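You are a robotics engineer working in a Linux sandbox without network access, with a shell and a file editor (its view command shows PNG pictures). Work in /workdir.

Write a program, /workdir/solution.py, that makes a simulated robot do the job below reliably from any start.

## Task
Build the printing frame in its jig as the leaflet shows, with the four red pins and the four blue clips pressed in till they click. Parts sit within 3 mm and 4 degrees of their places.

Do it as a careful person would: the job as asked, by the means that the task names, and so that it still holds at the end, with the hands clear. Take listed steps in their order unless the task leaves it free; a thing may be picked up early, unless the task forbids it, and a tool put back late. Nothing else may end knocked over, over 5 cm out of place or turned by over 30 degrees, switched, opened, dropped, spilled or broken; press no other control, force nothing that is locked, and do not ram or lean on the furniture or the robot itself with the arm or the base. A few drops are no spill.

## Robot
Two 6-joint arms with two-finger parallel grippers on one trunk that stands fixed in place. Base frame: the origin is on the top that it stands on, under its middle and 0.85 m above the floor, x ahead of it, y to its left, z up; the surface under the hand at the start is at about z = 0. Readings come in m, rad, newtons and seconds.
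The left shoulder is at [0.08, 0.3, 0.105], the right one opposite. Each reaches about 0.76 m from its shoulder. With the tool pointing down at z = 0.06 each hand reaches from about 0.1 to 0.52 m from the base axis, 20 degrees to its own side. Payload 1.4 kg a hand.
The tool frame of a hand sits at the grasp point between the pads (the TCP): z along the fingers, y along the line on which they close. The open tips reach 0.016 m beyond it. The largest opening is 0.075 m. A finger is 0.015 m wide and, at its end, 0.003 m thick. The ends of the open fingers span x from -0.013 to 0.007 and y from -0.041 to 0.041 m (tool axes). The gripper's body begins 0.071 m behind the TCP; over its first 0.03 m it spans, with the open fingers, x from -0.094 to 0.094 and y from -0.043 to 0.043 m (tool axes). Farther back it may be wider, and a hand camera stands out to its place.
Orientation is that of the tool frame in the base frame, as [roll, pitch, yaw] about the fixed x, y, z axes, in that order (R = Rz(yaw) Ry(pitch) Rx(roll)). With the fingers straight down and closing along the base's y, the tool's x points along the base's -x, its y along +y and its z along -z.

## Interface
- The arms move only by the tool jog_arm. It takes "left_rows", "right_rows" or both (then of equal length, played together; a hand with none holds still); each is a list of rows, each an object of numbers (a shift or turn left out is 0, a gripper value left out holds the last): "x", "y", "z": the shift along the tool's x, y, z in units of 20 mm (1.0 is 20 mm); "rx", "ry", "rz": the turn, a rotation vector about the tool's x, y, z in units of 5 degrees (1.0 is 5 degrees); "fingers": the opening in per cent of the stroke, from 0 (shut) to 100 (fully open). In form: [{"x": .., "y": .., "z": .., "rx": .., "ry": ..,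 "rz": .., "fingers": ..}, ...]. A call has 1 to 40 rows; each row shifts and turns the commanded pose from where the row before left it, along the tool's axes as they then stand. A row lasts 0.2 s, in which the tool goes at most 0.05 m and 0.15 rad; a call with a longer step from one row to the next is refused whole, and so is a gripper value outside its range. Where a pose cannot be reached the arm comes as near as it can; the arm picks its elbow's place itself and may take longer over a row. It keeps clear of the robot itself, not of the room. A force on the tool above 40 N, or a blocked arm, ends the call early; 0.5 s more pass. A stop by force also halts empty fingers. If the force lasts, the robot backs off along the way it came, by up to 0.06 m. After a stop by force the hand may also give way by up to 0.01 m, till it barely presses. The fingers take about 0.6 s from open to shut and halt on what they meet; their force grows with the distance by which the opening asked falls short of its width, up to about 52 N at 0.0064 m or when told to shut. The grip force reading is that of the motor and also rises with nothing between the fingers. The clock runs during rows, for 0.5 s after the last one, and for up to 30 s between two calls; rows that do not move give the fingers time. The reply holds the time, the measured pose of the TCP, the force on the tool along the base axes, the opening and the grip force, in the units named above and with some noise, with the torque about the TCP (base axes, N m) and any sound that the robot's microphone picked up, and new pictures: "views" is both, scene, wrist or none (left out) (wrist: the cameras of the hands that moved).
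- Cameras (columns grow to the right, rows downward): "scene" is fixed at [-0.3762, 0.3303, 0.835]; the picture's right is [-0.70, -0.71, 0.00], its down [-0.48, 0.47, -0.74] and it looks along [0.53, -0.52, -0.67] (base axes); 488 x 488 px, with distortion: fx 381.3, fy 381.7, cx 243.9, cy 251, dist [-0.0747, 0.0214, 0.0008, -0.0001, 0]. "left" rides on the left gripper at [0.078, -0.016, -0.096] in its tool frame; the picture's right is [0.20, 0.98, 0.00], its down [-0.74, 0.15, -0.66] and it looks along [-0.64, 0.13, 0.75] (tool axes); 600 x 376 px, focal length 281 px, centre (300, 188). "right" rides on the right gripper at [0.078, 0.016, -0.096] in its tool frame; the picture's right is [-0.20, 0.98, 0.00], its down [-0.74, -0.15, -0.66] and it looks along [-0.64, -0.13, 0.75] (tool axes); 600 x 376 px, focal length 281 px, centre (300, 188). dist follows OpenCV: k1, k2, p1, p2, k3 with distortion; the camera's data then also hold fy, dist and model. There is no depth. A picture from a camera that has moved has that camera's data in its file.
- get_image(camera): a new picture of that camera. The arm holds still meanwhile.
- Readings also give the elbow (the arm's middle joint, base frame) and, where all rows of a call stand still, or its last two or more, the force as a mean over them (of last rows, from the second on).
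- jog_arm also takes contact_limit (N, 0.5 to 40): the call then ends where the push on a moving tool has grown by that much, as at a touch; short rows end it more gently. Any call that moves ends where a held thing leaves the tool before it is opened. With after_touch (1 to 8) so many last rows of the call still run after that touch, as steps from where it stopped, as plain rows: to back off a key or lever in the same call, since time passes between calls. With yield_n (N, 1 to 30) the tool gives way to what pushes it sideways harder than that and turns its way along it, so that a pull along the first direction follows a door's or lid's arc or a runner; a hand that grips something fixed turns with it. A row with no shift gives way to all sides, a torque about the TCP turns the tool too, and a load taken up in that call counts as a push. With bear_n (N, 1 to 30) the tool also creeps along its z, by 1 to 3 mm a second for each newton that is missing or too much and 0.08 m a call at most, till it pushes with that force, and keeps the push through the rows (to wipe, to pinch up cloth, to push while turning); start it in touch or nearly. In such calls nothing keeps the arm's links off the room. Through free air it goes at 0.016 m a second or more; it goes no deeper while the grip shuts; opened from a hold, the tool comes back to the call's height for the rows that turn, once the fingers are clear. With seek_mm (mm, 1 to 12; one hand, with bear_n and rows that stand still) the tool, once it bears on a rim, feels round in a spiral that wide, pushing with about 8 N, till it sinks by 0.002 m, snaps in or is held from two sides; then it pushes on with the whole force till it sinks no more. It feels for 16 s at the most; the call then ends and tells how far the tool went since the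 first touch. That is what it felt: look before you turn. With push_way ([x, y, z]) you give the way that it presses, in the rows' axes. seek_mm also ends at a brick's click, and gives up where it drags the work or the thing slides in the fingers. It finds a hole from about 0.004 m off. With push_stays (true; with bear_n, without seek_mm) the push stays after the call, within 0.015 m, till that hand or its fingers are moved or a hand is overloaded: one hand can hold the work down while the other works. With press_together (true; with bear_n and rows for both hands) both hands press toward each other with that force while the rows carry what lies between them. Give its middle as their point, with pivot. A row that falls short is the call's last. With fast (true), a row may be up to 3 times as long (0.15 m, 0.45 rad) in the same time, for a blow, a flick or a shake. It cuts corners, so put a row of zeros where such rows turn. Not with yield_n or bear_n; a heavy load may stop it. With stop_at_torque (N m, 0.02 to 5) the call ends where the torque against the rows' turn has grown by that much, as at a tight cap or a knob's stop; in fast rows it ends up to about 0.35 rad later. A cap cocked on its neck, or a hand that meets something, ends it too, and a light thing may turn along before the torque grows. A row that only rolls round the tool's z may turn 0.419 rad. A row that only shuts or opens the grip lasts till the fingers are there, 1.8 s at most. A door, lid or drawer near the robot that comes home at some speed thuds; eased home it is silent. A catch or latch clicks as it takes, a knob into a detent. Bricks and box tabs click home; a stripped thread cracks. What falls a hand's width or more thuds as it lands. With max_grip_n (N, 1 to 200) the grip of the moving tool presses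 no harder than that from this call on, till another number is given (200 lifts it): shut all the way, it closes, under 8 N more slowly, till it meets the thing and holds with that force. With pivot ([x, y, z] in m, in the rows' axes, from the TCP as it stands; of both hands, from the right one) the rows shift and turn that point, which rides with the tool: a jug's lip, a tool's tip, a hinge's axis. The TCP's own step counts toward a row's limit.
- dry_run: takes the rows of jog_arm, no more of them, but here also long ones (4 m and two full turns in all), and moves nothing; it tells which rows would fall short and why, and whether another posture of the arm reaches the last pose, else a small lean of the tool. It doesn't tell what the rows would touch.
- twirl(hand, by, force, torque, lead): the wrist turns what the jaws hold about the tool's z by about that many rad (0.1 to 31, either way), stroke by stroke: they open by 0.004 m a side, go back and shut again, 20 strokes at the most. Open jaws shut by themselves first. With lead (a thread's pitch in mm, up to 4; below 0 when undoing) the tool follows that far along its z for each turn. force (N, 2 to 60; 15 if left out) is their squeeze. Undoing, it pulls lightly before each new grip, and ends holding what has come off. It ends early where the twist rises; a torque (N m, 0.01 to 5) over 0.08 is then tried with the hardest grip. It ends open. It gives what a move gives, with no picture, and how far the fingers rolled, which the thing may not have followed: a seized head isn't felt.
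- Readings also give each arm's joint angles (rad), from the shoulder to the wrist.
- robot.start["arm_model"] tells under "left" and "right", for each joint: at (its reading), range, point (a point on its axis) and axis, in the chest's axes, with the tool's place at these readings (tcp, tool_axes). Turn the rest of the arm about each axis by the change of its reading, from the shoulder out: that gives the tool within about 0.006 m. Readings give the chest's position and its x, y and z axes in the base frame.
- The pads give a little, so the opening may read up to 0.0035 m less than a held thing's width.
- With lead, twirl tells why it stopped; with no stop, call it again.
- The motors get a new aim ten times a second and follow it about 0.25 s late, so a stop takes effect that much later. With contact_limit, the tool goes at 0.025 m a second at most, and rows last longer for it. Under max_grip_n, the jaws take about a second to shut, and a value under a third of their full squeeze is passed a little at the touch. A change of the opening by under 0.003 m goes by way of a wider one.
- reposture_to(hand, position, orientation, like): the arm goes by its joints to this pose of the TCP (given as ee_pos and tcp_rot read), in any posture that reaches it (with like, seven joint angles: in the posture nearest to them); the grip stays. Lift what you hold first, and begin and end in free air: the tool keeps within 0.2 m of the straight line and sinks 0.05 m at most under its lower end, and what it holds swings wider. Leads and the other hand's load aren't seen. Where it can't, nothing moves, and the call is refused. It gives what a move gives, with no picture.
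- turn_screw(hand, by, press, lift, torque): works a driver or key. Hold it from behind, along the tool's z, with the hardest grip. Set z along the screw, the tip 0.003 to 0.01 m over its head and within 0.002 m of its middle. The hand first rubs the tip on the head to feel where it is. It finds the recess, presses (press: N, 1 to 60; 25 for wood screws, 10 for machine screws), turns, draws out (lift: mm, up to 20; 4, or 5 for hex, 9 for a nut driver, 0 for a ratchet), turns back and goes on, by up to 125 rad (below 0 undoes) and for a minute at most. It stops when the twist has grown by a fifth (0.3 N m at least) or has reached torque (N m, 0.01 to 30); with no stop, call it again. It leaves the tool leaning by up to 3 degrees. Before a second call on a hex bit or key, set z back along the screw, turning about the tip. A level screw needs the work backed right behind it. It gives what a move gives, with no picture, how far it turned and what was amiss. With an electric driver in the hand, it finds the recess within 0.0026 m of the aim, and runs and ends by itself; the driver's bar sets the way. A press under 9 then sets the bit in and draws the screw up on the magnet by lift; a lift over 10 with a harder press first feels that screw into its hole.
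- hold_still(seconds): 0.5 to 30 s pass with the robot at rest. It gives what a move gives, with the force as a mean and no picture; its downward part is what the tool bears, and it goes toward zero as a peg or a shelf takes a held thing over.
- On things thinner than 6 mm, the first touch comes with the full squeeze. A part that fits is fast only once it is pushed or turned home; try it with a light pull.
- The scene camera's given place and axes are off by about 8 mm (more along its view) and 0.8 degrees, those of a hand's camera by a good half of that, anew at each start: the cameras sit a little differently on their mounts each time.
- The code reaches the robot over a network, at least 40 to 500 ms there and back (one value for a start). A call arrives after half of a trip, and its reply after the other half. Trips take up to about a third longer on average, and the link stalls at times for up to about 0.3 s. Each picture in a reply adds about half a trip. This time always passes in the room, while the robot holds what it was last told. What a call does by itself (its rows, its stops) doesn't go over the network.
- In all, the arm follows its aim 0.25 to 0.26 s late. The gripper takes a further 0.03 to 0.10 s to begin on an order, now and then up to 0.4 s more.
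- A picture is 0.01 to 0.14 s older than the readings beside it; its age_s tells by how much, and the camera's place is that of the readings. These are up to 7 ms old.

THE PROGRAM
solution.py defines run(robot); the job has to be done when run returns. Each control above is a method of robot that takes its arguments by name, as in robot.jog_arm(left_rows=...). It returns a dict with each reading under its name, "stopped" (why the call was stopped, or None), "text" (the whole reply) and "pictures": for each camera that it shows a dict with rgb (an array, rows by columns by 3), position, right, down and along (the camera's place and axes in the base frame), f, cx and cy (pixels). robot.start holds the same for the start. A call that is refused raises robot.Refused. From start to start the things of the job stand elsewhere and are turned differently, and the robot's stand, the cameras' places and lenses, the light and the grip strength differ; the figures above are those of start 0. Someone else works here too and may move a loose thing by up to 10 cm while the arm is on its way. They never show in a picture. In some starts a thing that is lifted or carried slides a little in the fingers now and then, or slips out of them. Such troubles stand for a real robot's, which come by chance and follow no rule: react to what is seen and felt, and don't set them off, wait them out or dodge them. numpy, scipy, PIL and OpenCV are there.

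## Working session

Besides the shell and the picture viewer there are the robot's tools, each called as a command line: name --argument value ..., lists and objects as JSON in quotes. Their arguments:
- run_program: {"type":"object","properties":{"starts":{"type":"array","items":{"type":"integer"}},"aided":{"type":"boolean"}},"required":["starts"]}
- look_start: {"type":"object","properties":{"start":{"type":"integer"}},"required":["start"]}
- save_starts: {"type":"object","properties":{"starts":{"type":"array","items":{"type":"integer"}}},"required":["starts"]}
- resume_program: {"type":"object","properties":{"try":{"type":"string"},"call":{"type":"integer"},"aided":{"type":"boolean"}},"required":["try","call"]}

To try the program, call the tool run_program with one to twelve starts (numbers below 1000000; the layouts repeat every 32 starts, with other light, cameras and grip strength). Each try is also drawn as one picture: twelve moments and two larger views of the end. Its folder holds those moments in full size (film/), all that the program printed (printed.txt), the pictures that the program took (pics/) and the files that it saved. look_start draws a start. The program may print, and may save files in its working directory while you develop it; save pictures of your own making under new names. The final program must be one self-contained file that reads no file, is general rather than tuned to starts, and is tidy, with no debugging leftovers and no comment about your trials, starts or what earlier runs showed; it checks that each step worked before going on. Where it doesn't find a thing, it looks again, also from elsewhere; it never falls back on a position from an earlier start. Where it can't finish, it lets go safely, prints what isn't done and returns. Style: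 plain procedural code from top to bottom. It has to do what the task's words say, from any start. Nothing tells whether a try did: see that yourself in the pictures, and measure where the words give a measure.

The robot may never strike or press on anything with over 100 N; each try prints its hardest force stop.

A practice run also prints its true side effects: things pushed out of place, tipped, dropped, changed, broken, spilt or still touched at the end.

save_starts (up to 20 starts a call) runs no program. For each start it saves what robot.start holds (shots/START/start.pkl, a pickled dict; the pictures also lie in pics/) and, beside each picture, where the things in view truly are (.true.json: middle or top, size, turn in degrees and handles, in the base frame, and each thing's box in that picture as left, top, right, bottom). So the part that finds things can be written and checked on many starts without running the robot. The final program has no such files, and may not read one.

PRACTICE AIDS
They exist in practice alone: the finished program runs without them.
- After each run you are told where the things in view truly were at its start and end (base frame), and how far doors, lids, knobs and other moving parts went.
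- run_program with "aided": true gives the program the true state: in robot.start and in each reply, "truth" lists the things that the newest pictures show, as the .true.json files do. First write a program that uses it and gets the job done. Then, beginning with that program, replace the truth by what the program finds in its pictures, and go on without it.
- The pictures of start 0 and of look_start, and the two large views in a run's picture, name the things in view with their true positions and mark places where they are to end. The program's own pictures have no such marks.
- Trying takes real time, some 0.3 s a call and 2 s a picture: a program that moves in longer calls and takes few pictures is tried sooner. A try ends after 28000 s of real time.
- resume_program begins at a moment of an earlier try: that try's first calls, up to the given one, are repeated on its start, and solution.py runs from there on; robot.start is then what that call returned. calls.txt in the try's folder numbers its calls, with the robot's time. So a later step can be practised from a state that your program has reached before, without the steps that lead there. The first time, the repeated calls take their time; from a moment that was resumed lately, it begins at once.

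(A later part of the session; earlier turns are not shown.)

```bash
cd /workdir && ls && wc -l src/*.py && cat src/00_head.py src/10_shapes.py
```

```text
__pycache__
ba2.py
build.py
dbg.py
dev.py
devrun.py
errm.py
errm2.py
g1.pkl
kin.py
lay.py
lay2.py
mont.py
o1.txt
o2.txt
ortho.py
pics
runs
sfm.py
shots
solution.py
src
start0
t1.py
t2.py
t3.py
t4.py
t5.py
v
x1.py
   75 src/00_head.py
  147 src/10_shapes.py
  112 src/20_arms.py
  150 src/25_motion.py
  149 src/30_edges.py
  127 src/32_search.py
  120 src/35_looking.py
  880 total
"""Builds the printing frame in its jig: long bars, short bars, pins, mesh panel, clips.

The arms' readings are some degrees off, so each arm first calibrates itself and its camera
on the jig. Parts are found by colour, measured by fitting their edges in the hand cameras,
and measured again in the fingers before they are set down.

Poses are 4 x 4 matrices in the base frame, lengths are in metres unless MM is beside them.
A part's own frame has x along it, y toward its rebate and z up from its underside.
"""
import itertools
from types import SimpleNamespace

import cv2
import numpy as np
from scipy.spatial import ConvexHull
from scipy.spatial.transform import Rotation

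MM = 0.001
DEG = np.pi / 180


class Stuck(Exception):
    """A step failed for good."""


# ---------------------------------------------------------------- poses

def pose(shift=(0, 0, 0), turn=(0, 0, 0)):
    result = np.eye(4)
    result[:3, :3] = cv2.Rodrigues(np.array(turn, float))[0]
    result[:3, 3] = shift
    return result


def flat_pose(x, y, z, yaw=0.0):
    return pose((x, y, z), (0, 0, yaw))


def inverse(frame):
    result = np.eye(4)
    result[:3, :3] = frame[:3, :3].T
    result[:3, 3] = -frame[:3, 3] @ frame[:3, :3]
    return result


def between(start, end):
    """Shift and turn from one pose to another, in the axes of the first."""
    step = inverse(start) @ end
    return np.r_[step[:3, 3], Rotation.from_matrix(step[:3, :3]).as_rotvec()]


def nudged(frame, step):
    return frame @ pose(step[:3], step[3:6])


def raised(frame, height):
    return pose((0, 0, height)) @ frame


def placed(frame, points):
    return np.asarray(points, float) @ frame[:3, :3].T + frame[:3, 3]


def yaw_of(frame):
    return np.arctan2(frame[1, 0], frame[0, 0])


def tilt_of(frame):
    return np.arccos(np.clip(frame[2, 2], -1, 1))


def length(vector):
    return np.linalg.norm(vector, axis=-1)


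# ---------------------------------------------------------------- shapes

def box(x0, x1, y0, y1, z0, z1):
    return np.sort(np.array([(x0, y0, z0), (x1, y1, z1)], float), axis=0) * MM


def box_corners(block):
    return np.array(list(itertools.product(*block.T)))


def lathe(x, y, profile, sides=36):
    """Points of an upright round body, from (height, radius) pairs."""
    angles = np.arange(sides) * 2 * np.pi / sides
    return np.array([(x + r * np.cos(a), y + r * np.sin(a), z)
                     for z, r in profile for a in angles]) * MM


def walls_of(points):
    """The planes that bound a convex body, as rows (normal, offset)."""
    return np.unique(ConvexHull(points).equations.round(6), axis=0)


def within(points, blocks):
    return np.any([((points > b[0]) & (points < b[1])).all(1) for b in blocks], axis=0)


def face_rims(blocks, pitch):
    """Samples on the rims of the open faces of joined boxes: point, way into the face, normal."""
    axes, samples, hair = np.eye(3), [], 0.1 * MM
    for block, (up, across, along), top, side in itertools.product(
            blocks, itertools.permutations(range(3)), (0, 1), (0, 1)):
        count = max(1, round((block[1, along] - block[0, along]) / pitch))
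        points = np.zeros((count, 3))
        points[:, up], points[:, across] = block[top, up], block[side, across]
        points[:, along] = np.linspace(block[0, along], block[1, along], 2 * count + 1)[1::2]
        normal, inward = axes[up] * (2 * top - 1), axes[across] * (1 - 2 * side)
        covered = within(points + hair * (normal + inward), blocks)
        goes_on = within(points - hair * (normal + inward), blocks)
        walled = within(points + hair * (normal - inward), blocks)
        samples += [(p, inward, normal) for p in points[~covered & (walled | ~goes_on)]]
    return samples


def hole_rim(x, y, z, radius, up):
    ways = lathe(0, 0, [(0, 1)], 20) / MM
    return [((np.array([x, y, z]) + radius * way) * MM, way, np.array([0, 0, up])) for way in ways]


def make_shape(key, blocks=(), rims=(), rounds=(), round_sign=1, solids=()):
    """key weighs red, green and blue so that the part's upper faces outshine what is round them."""
    solids = [box_corners(b) for b in blocks] + list(solids)
    corners = np.vstack(solids)
    return SimpleNamespace(key=key, rims=np.array(rims).reshape(-1, 3, 3), rounds=rounds,
                           round_sign=round_sign, corners=corners, middle=(corners.min(0) + corners.max(0)) / 2,
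                           size=length(np.ptp(corners, axis=0)) / 2,
                           solids=[walls_of(s) for s in solids])


PLATE, STOP_TOP, BAR_HEIGHT, LAP, REBATE_FLOOR = 16, 25, 24, 12, 20
PEGS = [(x, 4) for x in (-68, -32, 32, 68)]
PEG_PROFILE = [(24, 3), (29.5, 3), (32, 1.8)]
PIN_SHAFT = [(0, 2.5), (3, 4), (22, 4)]
PIN_HEAD = [(22, 8.2), (23, 9), (32, 9), (33, 8.2)]
SIGNS = list(itertools.product((1, -1), repeat=2))


def jig_shape():
    stops, rims = [], []
    for sx, sy in SIGNS:
        for (x0, x1, y0, y1), ramp_side in (((133.5, 141, 71.5, 111), (sx, 0, 0)),
                                            ((90, 131, 103.5, 111), (0, sy, 0)),
                                            ((65.5, 94, 58.5, 66.5), (0, -sy, 0))):
            stops.append(box(sx * x0, sx * x1, sy * y0, sy * y1, PLATE, STOP_TOP))
            rims += [r for r in face_rims(stops[-1:], 3 * MM)
                     if r[2][2] > 0 and r[1] @ ramp_side < 0.5]
    return make_shape((1, 1, 1), stops + [box(-145, 145, -115, 115, 0, PLATE)], rims)


def slab_shape(key, long, wide, high, pitch=8):
    blocks = [box(-long / 2, long / 2, -wide / 2, wide / 2, 0, high)]
    return make_shape(key, blocks, face_rims(blocks, pitch * MM))


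def long_bar_shape():
    blocks = [box(-130, 130, -15, 15, 0, LAP), box(-99, 99, -15, 15, LAP, REBATE_FLOOR),
              box(-99, 99, -15, 9, REBATE_FLOOR, BAR_HEIGHT)]
    rims = face_rims(blocks, 3 * MM)
    for x in (-115, 115):
        rims += hole_rim(x, 0, LAP, 4.5, 1) + hole_rim(x, 0, 0, 4.5, -1)
    return make_shape((1, 0, -1), blocks, rims, [lathe(x, y, PEG_PROFILE) for x, y in PEGS], -1,
                      [lathe(x, y, [(24, 2.8), (32, 1.6)], 6) for x, y in PEGS])


def short_bar_shape():
    blocks = [box(-69, 69, -15, 15, 0, REBATE_FLOOR), box(-69, 69, -15, 9, REBATE_FLOOR, BAR_HEIGHT),
              box(69, 100, -15, 15, LAP, BAR_HEIGHT), box(-69, -100, -15, 15, LAP, BAR_HEIGHT)]
    rims = face_rims(blocks, 3 * MM)
    for x in (-85, 85):
        rims += hole_rim(x, 0, BAR_HEIGHT, 4.5, 1) + hole_rim(x, 0, LAP, 4.5, -1)
    return make_shape((1, 0, -1), blocks, rims)


def mesh_shape():
    rim = [box(-98, 98, 61 * s, 75 * s, 0, 3) for s in (1, -1)]
    rim += [box(91 * s, 105 * s, -68, 68, 0, 3) for s in (1, -1)]
    rim += [box(92 * s, 104 * s, -30, 30, 3, 15) for s in (1, -1)]
    return make_shape((0, 0, 1), rim + [box(-91, 91, -61, 61, 0.5, 1)], face_rims(rim, 4 * MM))


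def clip_shape():
    blocks = [box(-30, 30, -11, 11, 0, 10)]
    rims = face_rims(blocks, 2 * MM)
    for x in (-18, 18):
        rims += hole_rim(x, 0, 10, 3.75, 1) + hole_rim(x, 0, 0, 3.75, -1)
    return make_shape((-1, 0, 1), blocks, rims)


def pin_shape():
    return make_shape((1, -1, 0), rounds=[lathe(0, 0, PIN_SHAFT), lathe(0, 0, PIN_HEAD)],
                      solids=[lathe(0, 0, PIN_SHAFT, 12), lathe(0, 0, PIN_HEAD, 18)])


SHAPES = {"jig": jig_shape(), "plate": slab_shape((2, -1, -1), 290, 230, PLATE),
          "long bar": long_bar_shape(), "short bar": short_bar_shape(),
          "mesh": mesh_shape(), "clip": clip_shape(), "pin": pin_shape(),
          "bar board": slab_shape((-1, 2, -1), 340, 270, 8), "mesh board": slab_shape((-1, 2, -1), 270, 240, 8),
          "pin rack": slab_shape((1, 0, -1), 200, 30, 24, 4)}

# Colours as hue, the hue's leeway, least and most saturation, and the chroma that counts in full.
BROWN, WOOD, GREEN = (10, 22, 0.13, 0.6, 8), (36, 11, 0.3, 0.8, 30), (125, 55, 0.05, 0.3, 4)
BLUE, RED, YELLOW = (223, 13, 0.35, 1.1, 140), (0, 13, 0.45, 1.1, 130), (50, 9, 0.5, 1.1, 60)


def kind_facts(count, colour, patch, levels, ground, leaning):
    """How many there are, how they show from above and at what heights, and how far off a first guess may be."""
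    return SimpleNamespace(count=count, colour=colour, patch=np.array(patch) * MM, levels=np.array(levels) * MM,
                           ground=ground * MM, doubt=np.r_[6 * MM, 6 * MM, 5 * MM, leaning, 0.1])


KINDS = {"long bar": kind_facts(2, WOOD, (260, 30), [24], 5, (0.15, 0.03)),
         "short bar": kind_facts(2, WOOD, (200, 30), [26], 5, (0.15, 0.03)),
         "pin": kind_facts(4, RED, (18, 18), [33, 12], 3, (0.2, 0.2)),
         "mesh": kind_facts(1, YELLOW, (182, 122), [9], 8, (0.03, 0.03)),
         "clip": kind_facts(4, BLUE, (60, 22), [13], 3, (0.2, 0.12)),
         "bar board": kind_facts(1, GREEN, (340, 270), [8], 0, (0.002, 0.002)),
         "mesh board": kind_facts(1, GREEN, (270, 240), [8], 0, (0.002, 0.002)),
         "pin rack": kind_facts(1, WOOD, (200, 30), [28], 8, (0.002, 0.002))}
```

```bash
cd /workdir && cat src/20_arms.py src/25_motion.py
```

```text
# ---------------------------------------------------------------- the arms' geometry

JOINT_RANGE = np.array([(-2.5, -1.5, 0.25, -1.535, 0.3, -2.059), (2.5, 2.0, 3.0, 1.535, 2.84, 2.059)])
JOINT_AXES = np.array([(0, 0, 1), (0, 1, 0), (0, 1, 0), (0, 1, 0), (-1, 0, 0), (0, 0, 1)])
FOOT, SHOULDER, UPPER_ARM, FOREARM = (0.06, 0.3), (0.02, 0, 0.105), 0.264, (-0.06, 0, 0.245)
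WRIST, TCP, HAND_WEIGHT_AT = 0.074, (0.044, 0, 0.1663), (-0.035, 0, -0.09)


def links(arm, joints):
    """The frame of each joint and, last, of the tool, in an arm without errors."""
    shifts = [(FOOT[0], FOOT[1] * arm.side, 0), SHOULDER, (0, 0, UPPER_ARM), FOREARM, (0, 0, WRIST), (0, 0, 0)]
    turns = JOINT_AXES * (joints - (0, 0, 0, 0, np.pi / 2, 0))[:, None]
    return np.array(list(itertools.accumulate([*map(pose, shifts, turns), pose(TCP)], np.matmul)))


def jacobian(frames, point):
    axes = np.einsum("jab,jb->ja", frames[:6, :3, :3], JOINT_AXES)
    return np.vstack([np.cross(axes, point - frames[:6, :3, 3]).T, axes.T])


def plain_joints(arm, tool):
    """Joint angles of an arm without errors for one or many tool poses; nan out of reach."""
    wrist = tool[..., :3, 3] - tool[..., :3, :3] @ TCP - (FOOT[0], FOOT[1] * arm.side, 0)
    swing = np.arctan2(wrist[..., 1], wrist[..., 0])
    cos, sin = np.cos(swing)[..., None], np.sin(swing)[..., None]
    outward, sideways = cos * tool[..., 0, :3] + sin * tool[..., 1, :3], cos * tool[..., 1, :3] - sin * tool[..., 0, :3]
    pitch = np.arctan2(outward[..., 2], tool[..., 2, 2]) % (2 * np.pi)
    out = length(wrist[..., :2]) - SHOULDER[0] - WRIST * np.sin(pitch)
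    up = wrist[..., 2] - SHOULDER[2] - WRIST * np.cos(pitch)
    forearm = length(FOREARM)
    with np.errstate(invalid="ignore"):
        bend = np.arccos((out ** 2 + up ** 2 - UPPER_ARM ** 2 - forearm ** 2) / (2 * UPPER_ARM * forearm))
    shoulder = np.arctan2(out, up) - np.arctan2(forearm * np.sin(bend), UPPER_ARM + forearm * np.cos(bend))
    elbow = bend - np.arctan2(FOREARM[0], FOREARM[2])
    return np.stack([swing, shoulder, elbow, pitch - shoulder - elbow,
                     np.arccos(np.clip(-sideways[..., 2], -1, 1)),
                     np.arctan2(sideways[..., 0], sideways[..., 1])], axis=-1)


# What the readings miss, as usual value and spread: the foot's pose, the joints' zeros, their sag
# per metre of the hand's lever, their play, and the camera's pose on its mount.
AT_FOOT, ZERO, SAG, PLAY, MOUNT = (slice(k, k + 6) for k in range(0, 30, 6))
USUAL_ERRORS = np.array([(0, 0, 0, 0, -13, 0), (0, 0, 0, 0, 0, 0), (0, 22, 0, 120, 75, 4),
                         (-2.7, -1.2, 0, -1.3, -2.8, -1.8), (0, 0, 0, 0, 0, 0)]).ravel() * 1e-3
ERROR_SPREAD = np.array([(3, 3, 3, 5, 6, 1), (12, 10, 10, 45, 45, 45), (0.1, 6, 12, 25, 20, 5),
                         (0.4, 0.4, 0.4, 0.4, 0.4, 0.4), (3, 3, 7, 5, 5, 5)]).ravel() * 1e-3


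def levers(arm, angles):
    """The lever of the hand's weight about each joint."""
    frames = links(arm, angles)
    return -jacobian(frames, placed(frames[-1], HAND_WEIGHT_AT))[2]


def joint_errors(arm, errors, readings, way):
    """What the readings lack of the true angles; way tells how each joint last turned."""
    return errors[ZERO] + errors[SAG] * levers(arm, readings + errors[ZERO]) + errors[PLAY] * way


def foot_error(arm, errors):
    foot = pose((FOOT[0], FOOT[1] * arm.side, 0))
    return nudged(foot, errors[AT_FOOT]) @ inverse(foot)


def true_tool(arm, errors, readings, way):
    return foot_error(arm, errors) @ links(arm, readings + joint_errors(arm, errors, readings, way))[-1]


def tool_of(arm):
    return true_tool(arm, arm.errors, arm.readings, arm.way)


def angles_of(arm):
    return arm.readings + joint_errors(arm, arm.errors, arm.readings, arm.way)


def angles_for(arm, tool):
    return plain_joints(arm, inverse(foot_error(arm, arm.errors)) @ tool)


def tool_at(arm, angles):
    return foot_error(arm, arm.errors) @ links(arm, angles)[-1]


def joint_room(arm, angles):
    """How far the tightest joint is from the end of its range; below zero out of reach."""
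    readings = angles - arm.errors[ZERO]
    room = np.minimum(readings - JOINT_RANGE[0], JOINT_RANGE[1] - readings).min(-1)
    return np.nan_to_num(room, nan=-1.0)


# ---------------------------------------------------------------- the hand's shape

STROKE, TIP = 75 * MM, 15 * MM
FINGER = [(15, -3, 7.7, 2.5), (-13, -22, 8.2, 6.5), (-50, -46, 8.5, 25), (-64, -50, 9, 25)]
HAND_BODY = [box(-94, 12, -45, 45, -170, -64), box(12, 94, -35, 35, -125, -78)]


def finger_parts(gap):
    """Corners of the fingers' convex pieces in the tool frame, from FINGER's cuts (z, x, x, thickness)."""
    cuts = [np.array([(x, y, z) for x in (near, far) for y in (0, thick)]) * MM + (0, gap / 2, 0)
            for z, far, near, thick in FINGER]
    return [np.vstack(pair) * (1, side, 1) for pair in zip(cuts, cuts[1:]) for side in (1, -1)]


def hand_corners(gap):
    return np.vstack(finger_parts(gap) + [box_corners(b) for b in HAND_BODY])


def lowest(tools, points):
    """Height of the lowest of these tool-frame points, for one or many tool poses."""
    return (tools[..., 2, :3] @ points.T).min(-1) + tools[..., 2, 3]
# ---------------------------------------------------------------- moving

FRICTION = np.array([6, -3, 1, 17, 17, 15]) * 1e-3
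FRICTION_PER_LEVER = np.array([0, 80, 65, 0, 0, 0]) * 1e-3
STIFFNESS = np.array([80, 80, 80, 10, 10, 10])
SMALLEST_TURN = np.array([0.8, 0.8, 0.8, 1.5, 1.5, 2.5]) * 1e-3
CLEAR_HEIGHT = 65 * MM


def tool_reading(arm, reply):
    turn = Rotation.from_euler("xyz", reply[arm.name + "_tcp_rot"])
    return pose(reply[arm.name + "_ee_pos"], turn.as_rotvec())


def camera_reading(picture):
    turn = Rotation.from_matrix(np.column_stack([picture[k] for k in ("right", "down", "along")]))
    return pose(picture["position"], turn.as_rotvec())


def take_readings(arm, reply):
    arm.reply = reply
    arm.readings = plain_joints(arm, tool_reading(arm, reply))
    arm.gap = reply[arm.name + "_finger_gap"]
    arm.picture = (reply.get("pictures") or {}).get(arm.name)


def new_arm(robot, name):
    """aim is the joints' command, bias what it needs beyond their friction, load what the hand holds."""
    arm = SimpleNamespace(robot=robot, name=name, side=1 if name == "left" else -1, errors=USUAL_ERRORS.copy(),
                          way=np.zeros(6), bias=np.zeros(6), friction=FRICTION, aim_known=False,
                          load=None, grip=None, sightings=[])
    take_readings(arm, robot.start)
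    arm.aim = arm.readings.copy()
    arm.mount = inverse(tool_reading(arm, robot.start)) @ camera_reading(robot.start["pictures"][name])
    return arm


def lead(arm, angles):
    """How far the aim has to be ahead of the joints for them to go on turning."""
    return arm.way * (arm.friction + FRICTION_PER_LEVER * levers(arm, angles))


def send(arm, aims, opening=None, picture=False, rest=1, **options):
    """Plays joint aims as rows, one row each unless the step is too long. True if they ran to the end."""
    rows, frame = [], links(arm, arm.aim)[-1]
    for begin, end in zip([arm.aim, *aims], aims):
        step = between(frame, links(arm, end)[-1])
        for aim in np.linspace(begin, end, int(max(length(step[:3]) / 0.04, length(step[3:]) / 0.125)) + 2)[1:]:
            step, frame = between(frame, links(arm, aim)[-1]), links(arm, aim)[-1]
            rows.append(dict(zip(("x", "y", "z", "rx", "ry", "rz"), np.r_[step[:3] / 0.02, step[3:] / (5 * DEG)].tolist())))
    rows += [{"x": 0} for _ in range(rest)]
    if opening is not None:
        rows[0]["fingers"] = float(np.clip(100 * opening / STROKE, 0, 100))
    for first in range(0, len(rows), 40):
        views = "wrist" if picture and first + 40 >= len(rows) else "none"
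        take_readings(arm, arm.robot.jog_arm(**{arm.name + "_rows": rows[first:first + 40]}, views=views, **options))
        if arm.reply["stopped"]:
            arm.aim, arm.aim_known = arm.readings + lead(arm, arm.readings), False
            return False
    arm.aim = aims[-1] if len(aims) else arm.aim
    return True


def drive(arm, path, free=True, **options):
    """Takes the joints through these true angles, each aimed ahead by its friction.

    After a free move, one that should touch nothing, what is left of the lag goes into the bias.
    """
    aims, here, old_way, old_readings = [arm.aim], angles_of(arm), arm.way, arm.readings
    for angles in path:
        turning = np.abs(angles - here) > SMALLEST_TURN
        arm.way = np.where(turning, np.sign(angles - here), arm.way)
        readings = angles - joint_errors(arm, arm.errors, angles - arm.errors[ZERO], arm.way)
        aim = np.clip(readings + arm.bias + lead(arm, angles), JOINT_RANGE[0], JOINT_RANGE[1])
        aims.append(np.where(turning, aim, aims[-1]))
        here = np.where(turning, angles, here)
    done = send(arm, aims[1:], **options)
    if done and free:
        lag = arm.aim - arm.readings - lead(arm, arm.readings)
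        if arm.aim_known:
            arm.friction = arm.friction + 0.08 * (arm.way - old_way) * np.clip(lag - arm.bias, -0.01, 0.01)
        else:
            slid = np.abs(arm.readings - old_readings) > 0.03
            arm.aim, lag, arm.aim_known = arm.aim - lag * slid, lag * ~slid, slid[1:4].all()
        arm.bias = np.clip(lag, -0.025, 0.025)
    return done


def eased(count):
    return (1 - np.cos(np.linspace(0, np.pi, count + 1)[1:])) / 2


def line(arm, begin, end, pace=12 * MM):
    """True angles along the straight line between two tool poses, as far as it can be reached."""
    step = between(begin, end)
    way = max(length(step[:3]), 0.2 * length(step[3:]))
    if way < 0.1 * MM:
        return []
    path = angles_for(arm, np.array([nudged(begin, step * share) for share in eased(int(way / pace) + 2)]))
    return list(itertools.takewhile(lambda angles: np.isfinite(angles).all(), path))


def miss(arm, tool):
    """How far the tool is from a pose, a turn counting as at 0.1 m from the TCP."""
    step = between(tool_of(arm), tool)
    return max(length(step[:3]), 0.1 * length(step[3:]))


def settle(arm, tool, within=0.6 * MM, tries=4):
    for _ in range(tries):
        if miss(arm, tool) < within:
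            break
        drive(arm, line(arm, tool_of(arm), tool))
    return miss(arm, tool) < within


def bulk(arm):
    """Corners of the hand and of what it holds, in the tool frame."""
    corners = hand_corners(arm.gap)
    return np.vstack([corners, placed(arm.grip, arm.load.shape.corners)]) if arm.load else corners


def lifted_clear(arm, angles, corners, height):
    """These angles, or the like with the tool raised until nothing of it is under that height."""
    for _ in range(30):
        tool = tool_at(arm, angles)
        lack = height - lowest(tool, corners)
        if lack < 0.5 * MM:
            break
        higher = angles_for(arm, raised(tool, min(lack, 10 * MM)))
        angles = higher if joint_room(arm, higher) > 0.02 else angles - (0, 0.02, 0, 0, 0, 0)
    return angles


def travel(arm, tool, height=CLEAR_HEIGHT, **options):
    """Up, across above that height, and down to a tool pose."""
    corners, goal = bulk(arm), angles_for(arm, tool)
    if joint_room(arm, goal) < 0:
        raise Stuck(f"the {arm.name} arm cannot reach")
    begin, end = (lifted_clear(arm, angles, corners, height) for angles in (angles_of(arm), goal))
    count = int(np.abs((end - begin) * (2, 2, 2, 1, 1, 1)).max() / (0.07 if arm.load else 0.1)) + 2
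    path = line(arm, tool_of(arm), tool_at(arm, begin), 20 * MM)
    path += [lifted_clear(arm, begin + (end - begin) * share, corners, height) for share in eased(count)]
    path += line(arm, tool_at(arm, end), tool)
    if not drive(arm, path, **options):
        raise Stuck(f"the {arm.name} arm was stopped: {arm.reply['stopped']}")


def park(arm):
    travel(arm, tool_at(arm, np.array([0.6 * arm.side, -0.45, 1.7, 1.3, np.pi / 2, 0])))
```

```bash
cd /workdir && cat src/30_edges.py src/32_search.py
```

```text
# ---------------------------------------------------------------- fitting shapes to pictures

def project(view, points):
    """Pixel (as an array index) and depth of points in the base frame."""
    local = (points - view.camera[:3, 3]) @ view.camera[:3, :3]
    depth = np.maximum(local[..., 2], 1e-3)
    return local[..., :2] / depth[..., None] * view.focal + view.centre, depth


def in_picture(view, pixels, border):
    size = np.array(view.rgb.shape[1::-1])
    return ((pixels > border) & (pixels < size - 1 - border)).all(-1)


def sample(image, pixels):
    grid = pixels.astype(np.float32)
    return cv2.remap(image, grid[..., 0], grid[..., 1], cv2.INTER_LINEAR, borderMode=cv2.BORDER_REPLICATE)


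def smoothed(view):
    if "smooth" not in view.keyed:
        view.keyed["smooth"] = cv2.GaussianBlur(view.rgb, (0, 0), 0.6)
    return view.keyed["smooth"]


def hidden(eye, points, frame, solids, grow):
    """Which points lie behind one of the convex solids, each grown by so much."""
    back = inverse(frame)
    eye, rays = placed(back, eye), placed(back, points) - placed(back, eye)
    result = np.zeros(len(points), bool)
    for walls in solids:
        slope = rays @ walls[:, :3].T + 1e-12
        reach = (grow - walls[:, 3] - walls[:, :3] @ eye) / slope
        enter = np.where(slope < 0, reach, 0).max(1)
        result |= enter < np.where(slope > 0, reach, 1).min(1)
    return result


def round_outline(view, frame, body):
    """Points on a round body's outline, with the outline's direction, in the body's frame."""
    pixels, _ = project(view, placed(frame, body))
    ring = cv2.convexHull(pixels.astype(np.float32), returnPoints=False)[:, 0]
    loop = np.r_[ring, ring[0]]
    way = np.r_[0, np.cumsum(length(np.diff(pixels[loop], axis=0)))]
    marks = np.linspace(0, way[-1], int(np.clip(way[-1] / 3, 10, 60)), endpoint=False)
    points, ahead, behind = (np.column_stack([np.interp(marks + lead, way, c, period=way[-1]) for c in body[loop].T])
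                             for lead in (0, 0.7, -0.7))
    return points, ahead - behind, body.mean(0) - points


def visible_edges(view, shape, frame, others):
    """Edge samples that the view should show: points in the part's frame, normals in the picture,
    and the change of colour that is expected along these.

    On the outline that is the part's own colour; within it, upper faces are the brighter ones.
    """
    eye = view.camera[:3, 3]
    points, inward, normals = shape.rims.transpose(1, 0, 2)
    sight = placed(inverse(frame), eye) - points
    facing = (normals * sight).sum(1) > 0.12 * length(sight)
    groups = [(points[facing], np.cross(normals, inward)[facing], inward[facing], normals[facing] @ frame[2, :3])]
    for body in shape.rounds:
        points, along, inward = round_outline(view, frame, body)
        groups.append((points, along, inward, np.full(len(points), np.nan)))
    points, along, inward, upward = (np.concatenate(g) for g in zip(*groups))
    world = placed(frame, points)
    pixels, depth = project(view, world)
    along, inward = (project(view, placed(frame, points + w / (length(w)[:, None] + 1e-12) * 1e-4))[0] - pixels
                     for w in (along, inward))
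    normals = along[:, ::-1] * (1, -1) / (length(along)[:, None] + 1e-12)
    normals *= np.sign((normals * inward).sum(1))[:, None]
    seen = in_picture(view, pixels, 3) & (depth > 0.03)
    seen[seen] = ~hidden(eye, world[seen], frame, shape.solids, -0.1 * MM)
    seen[seen] = ~hidden(eye, world[seen], view.tool, view.hand, view.hand_doubt)
    near = [other for other in others if length(middle(other) - frame[:3, 3]) < other.shape.size + shape.size + 0.05]
    for other in near:
        seen[seen] = ~hidden(eye, world[seen], other.pose, other.shape.solids, -0.1 * MM)
    points, normals, upward = points[seen], normals[seen], upward[seen]
    beyond = placed(view.camera, np.c_[(pixels[seen] - normals - view.centre) / view.focal, np.ones(len(points))])
    inner = hidden(eye, beyond, frame, shape.solids, 0)
    for other in near:
        if other.shape.key == shape.key:
            inner |= hidden(eye, beyond, other.pose, other.shape.solids, 0)
    is_round = np.isnan(upward)
    keys = np.where(inner[:, None], (1, 1, 1), shape.key)
    keys[is_round] = np.multiply(shape.key, shape.round_sign)
    used = np.where(is_round, inner == (shape.round_sign < 0), ~inner | (upward > 0.6))
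    return points[used], normals[used], keys[used] / length(keys[used])[:, None]


def find_edges(view, pixels, normals, keys, reach):
    """How far along each normal the nearest strong change of the expected kind lies, in pixels,
    its trust (0 to 1), and how much of it is a rise in brightness (-1 to 1)."""
    steps = np.arange(-np.ceil(reach) - 1.5, np.ceil(reach) + 1.6, 0.5)
    line = pixels[:, None] + normals[:, None] * steps[:, None]
    side = normals[:, None, ::-1] * (1, -1)
    profile = sum(sample(smoothed(view), line + s * side) for s in (-1.2, 0, 1.2)) / 3
    change, steps = (profile[:, 4:] - profile[:, :-4]) / 2, steps[2:-2]
    rise, wanted = length(change), np.einsum("nsc,nc->ns", change, keys)
    worth = np.minimum(rise, 5 * wanted)
    peak = (rise[:, 1:-1] >= rise[:, :-2]) & (rise[:, 1:-1] > rise[:, 2:])
    score = np.where(peak, np.sqrt(np.clip(worth[:, 1:-1], 0, 40)), 0) * np.exp(-(steps[1:-1] / reach) ** 2)
    rows, best = np.arange(len(rise)), score.argmax(1) + 1
    before, top, after = (rise[rows, best + k] for k in (-1, 0, 1))
    fine = np.clip((after - before) / np.maximum(2 * top - before - after, 1e-3) / 2, -0.5, 0.5)
    trust = np.clip((worth[rows, best] - 3) / 7, 0, 1) * (score.max(1) > 0)
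    return steps[best] + 0.5 * fine, trust, change[rows, best].mean(1) * 3 ** 0.5 / (top + 1e-3)


def edge_terms(view, frame, edges, shift, reach):
    """Misfit of each edge sample, its trust, and its slopes: for a step of the part, glare, a shift of the picture."""
    points, normals, keys = edges
    pixels, depth = project(view, placed(frame, points))
    misfit, trust, brighter = find_edges(view, pixels + shift, normals, keys, reach)
    lean = -(normals * (pixels - view.centre)).sum(1)
    pull = np.c_[normals * view.focal, lean] / depth[:, None] @ view.camera[:3, :3].T @ frame[:3, :3]
    return misfit + normals @ shift, trust, np.c_[pull, np.cross(points, pull), -brighter], normals


def fit(shape, views, guess, doubt, reach=8, others=()):
    """Fits a shape's edges to the views. doubt is the spread round the guess in the shape's axes.

    The result has the pose, its information matrix, the number of edge samples that were found
    where they belong (hits) and their share of all that should show (quality). Several views may
    each be a little shifted, as the camera's pose is not known exactly.
    """
    frame, step = guess, np.zeros(7 + 2 * len(views))
    prior = np.diag(1 / np.r_[doubt, 0.3, np.full(2 * len(views), 0.4 if len(views) > 1 else 0.001)] ** 2)
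    for turn, width in enumerate(np.r_[np.geomspace(max(reach, 2), 2, 5), 2, 2]):
        if turn % 2 == 0:
            edges = [visible_edges(view, shape, frame, others) for view in views]
        terms = []
        for k, view in enumerate(views):
            if len(edges[k][0]):
                misfit, trust, slope, normals = edge_terms(view, frame, edges[k], step[7 + 2 * k:9 + 2 * k], width)
                terms.append((misfit, trust, np.c_[slope, np.kron(np.eye(len(views))[k], normals)]))
        if not terms:
            return SimpleNamespace(pose=guess, information=np.zeros((6, 6)), hits=0, quality=0.0)
        misfit, trust, slope = (np.concatenate(t) for t in zip(*terms))
        step[:6] = 0
        pull = prior[:, :6] @ between(frame, guess)
        for scale in width * np.array([0.8, 0.5, 0.3, 0.25]):
            weight = trust / (1 + ((misfit - slope @ step) / scale) ** 2) ** 2 / (0.5 * width) ** 2
            information = slope.T @ (slope * weight[:, None])
            step = np.linalg.solve(information + prior, slope.T @ (weight * misfit) + pull)
        frame = nudged(frame, step)
    hits = trust @ (np.abs(misfit - slope @ step) < 0.9)
    shared = information[:6, 6:] @ np.linalg.solve((information + prior)[6:, 6:], information[6:, :6])
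    return SimpleNamespace(pose=frame, information=information[:6, :6] - shared, hits=hits, quality=hits / len(trust))
# ---------------------------------------------------------------- searching by colour

CELL = 2.5 * MM
WORK_AREA = np.array([(-0.04, -0.92), (0.76, 0.56)])


def likeness(view, colour):
    """How well each pixel has a colour, from 0 to 1."""
    if colour not in view.keyed:
        hue, leeway, palest, deepest, strength = colour
        hsv = cv2.cvtColor(cv2.GaussianBlur(view.rgb.astype(np.float32), (0, 0), 0.8), cv2.COLOR_RGB2HSV)
        off, saturation = np.abs((hsv[..., 0] - hue + 180) % 360 - 180), hsv[..., 1]
        view.keyed[colour] = np.clip(np.min([2 - 1.5 * off / leeway, 0.5 + (saturation - palest) / 0.1,
                                             0.5 + (deepest - saturation) / 0.1,
                                             saturation * hsv[..., 2] / strength], 0), 0, 1)
    return view.keyed[colour]


def unblocked(view):
    """1 where the picture is not taken up by the hand."""
    if "unblocked" not in view.keyed:
        height, width = view.rgb.shape[:2]
        pixels = np.stack(np.meshgrid(np.arange(2, width, 5), np.arange(2, height, 5)), -1)
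        rays = np.c_[(pixels.reshape(-1, 2) - view.centre) / view.focal, np.ones(pixels.size // 2)]
        blocked = hidden(view.camera[:3, 3], placed(view.camera, rays), view.tool, view.hand, view.hand_doubt)
        view.keyed["unblocked"] = cv2.resize(np.float32(~blocked).reshape(pixels.shape[:2]), (width, height))
    return view.keyed["unblocked"]


def from_above(views, colour, level, area):
    """A map of the area at this height: toward 1 where the views show the colour, -1 where not, 0 if unseen."""
    xs, ys = (np.arange(low, high, CELL) for low, high in area.T)
    points = np.stack(np.meshgrid(xs, ys, [level], indexing="ij"), -1)[:, :, 0]
    total, weights = np.zeros(points.shape[:2]), np.full(points.shape[:2], 0.02)
    for view in views:
        pixels, depth = project(view, points)
        steepness = (view.camera[2, 3] - level) / length(points - view.camera[:3, 3])
        weight = sample(unblocked(view), pixels) * in_picture(view, pixels, 1) * (depth > 0.03) * steepness ** 4
        total += weight * (2 * sample(likeness(view, colour), pixels) - 1)
        weights += weight
    return np.float32(total / weights)


def patches_like(ground, area, size, fringe, count):
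    """The places (score, x, y, yaw) where the map best shows a rectangle of this size with a bare fringe."""
    half = int((length(size) / 2 + fringe) / CELL) + 1
    offsets = np.stack(np.meshgrid(*[np.arange(-half, half + 1) * CELL] * 2, indexing="ij"), -1)
    yaws = np.linspace(0, np.pi, int(np.clip(3 * (size[0] - size[1]) / CELL / 2, 1, 48)), endpoint=False)
    scores = []
    for yaw in yaws:
        outside = (np.abs(offsets @ flat_pose(0, 0, 0, yaw)[:2, :2]) - np.array(size) / 2).max(-1)
        inner, outer = outside < 0, (outside > CELL) & (outside < CELL + fringe)
        kernel = np.float32(inner / inner.sum() - outer / outer.sum()) / 2
        scores.append(cv2.filter2D(ground, -1, kernel, borderType=cv2.BORDER_CONSTANT))
    best, turn = np.max(scores, 0), np.argmax(scores, 0)
    found = []
    for _ in range(count):
        row, column = np.unravel_index(best.argmax(), best.shape)
        found.append((best[row, column], *(area[0] + CELL * np.array([row, column])), yaws[turn[row, column]]))
        cv2.circle(best, (int(column), int(row)), int(max(0.6 * size[1], 0.25 * size[0]) / CELL), -1, -1)
    return found


def best_views(views, part, count):
    """The views that show most of a part, and largest."""
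    points = placed(part.pose, 0.8 * part.shape.corners + 0.2 * part.shape.corners.mean(0))
    worth = []
    for view in views:
        pixels, depth = project(view, points)
        shown = sample(unblocked(view), pixels[None])[0] * in_picture(view, pixels, 3) * (depth > 0.03)
        steepness = view.camera[2, 3] / length(points - view.camera[:3, 3])
        worth.append((shown * steepness / length(points - view.camera[:3, 3])).mean())
    return [views[k] for k in np.argsort(worth)[::-1][:count] if worth[k] > max(0.3, 0.35 * max(worth))]


def new_part(kind, frame):
    return SimpleNamespace(kind=kind, shape=SHAPES[kind], pose=frame, quality=0.0, fitted=False)


def middle(part):
    return placed(part.pose, part.shape.middle)


def ways_to_lie(kind, x, y, yaw):
    """Poses in which a part may lie round this point of the map, the likely ones first."""
    turns = {"long bar": [(0, 0), (0, np.pi)], "short bar": [(0, 0), (0, np.pi)],
             "clip": [(0, 0), (25 * DEG, 0), (-25 * DEG, 0)],
             "pin": [(0, 0), (np.pi, 0)] + [(80 * DEG, k * np.pi / 4) for k in range(8)]}.get(kind, [(0, 0)])
    shape, poses = SHAPES[kind], []
    for roll, spin in turns:
        frame = flat_pose(0, 0, 0, yaw + spin) @ pose(turn=(roll, 0, 0))
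        frame[:2, 3] = np.array([x, y]) - placed(frame, shape.middle)[:2]
        poses.append(raised(frame, KINDS[kind].ground - lowest(frame, shape.corners)))
    return poses


def overlap(one, other):
    """Whether two parts would take up the same room."""
    points = placed(inverse(other.pose) @ one.pose, 0.7 * one.shape.corners + 0.3 * one.shape.middle)
    points = np.vstack([points, (points + points[::-1]) / 2, (points + points.mean(0)) / 2])
    return any((points @ walls[:, :3].T + walls[:, 3]).max(1).min() < -2 * MM for walls in other.shape.solids)


def find_parts(views, kind, others, area=WORK_AREA):
    """The parts of a kind that the views show in this area besides the others, the surest first."""
    facts, found = KINDS[kind], []
    spots = []
    for level in facts.levels:
        ground = from_above(views, facts.colour, level, area)
        spots += patches_like(ground, area, facts.patch, 6 * MM, facts.count + 3)
    tried = []
    for score, x, y, yaw in sorted(spots, reverse=True):
        if score < 0.15 or any(length(spot - (x, y)) < 12 * MM for spot in tried):
            continue
        tried.append(np.array([x, y]))
        guesses = ways_to_lie(kind, x, y, yaw)
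        near = best_views(views, new_part(kind, guesses[0]), 4)
        fits = [fit(SHAPES[kind], near, guess, facts.doubt, 9, others) for guess in guesses]
        best = max(fits, key=lambda f: f.quality)
        part = new_part(kind, best.pose)
        part.quality, part.score, part.fits = best.quality, score, [round(f.quality, 2) for f in fits]
        found.append(part)
    kept = []
    for part in sorted(found, key=lambda p: -p.quality):
        if not any(overlap(part, other) for other in [*kept, *others]):
            kept.append(part)
    return kept
```

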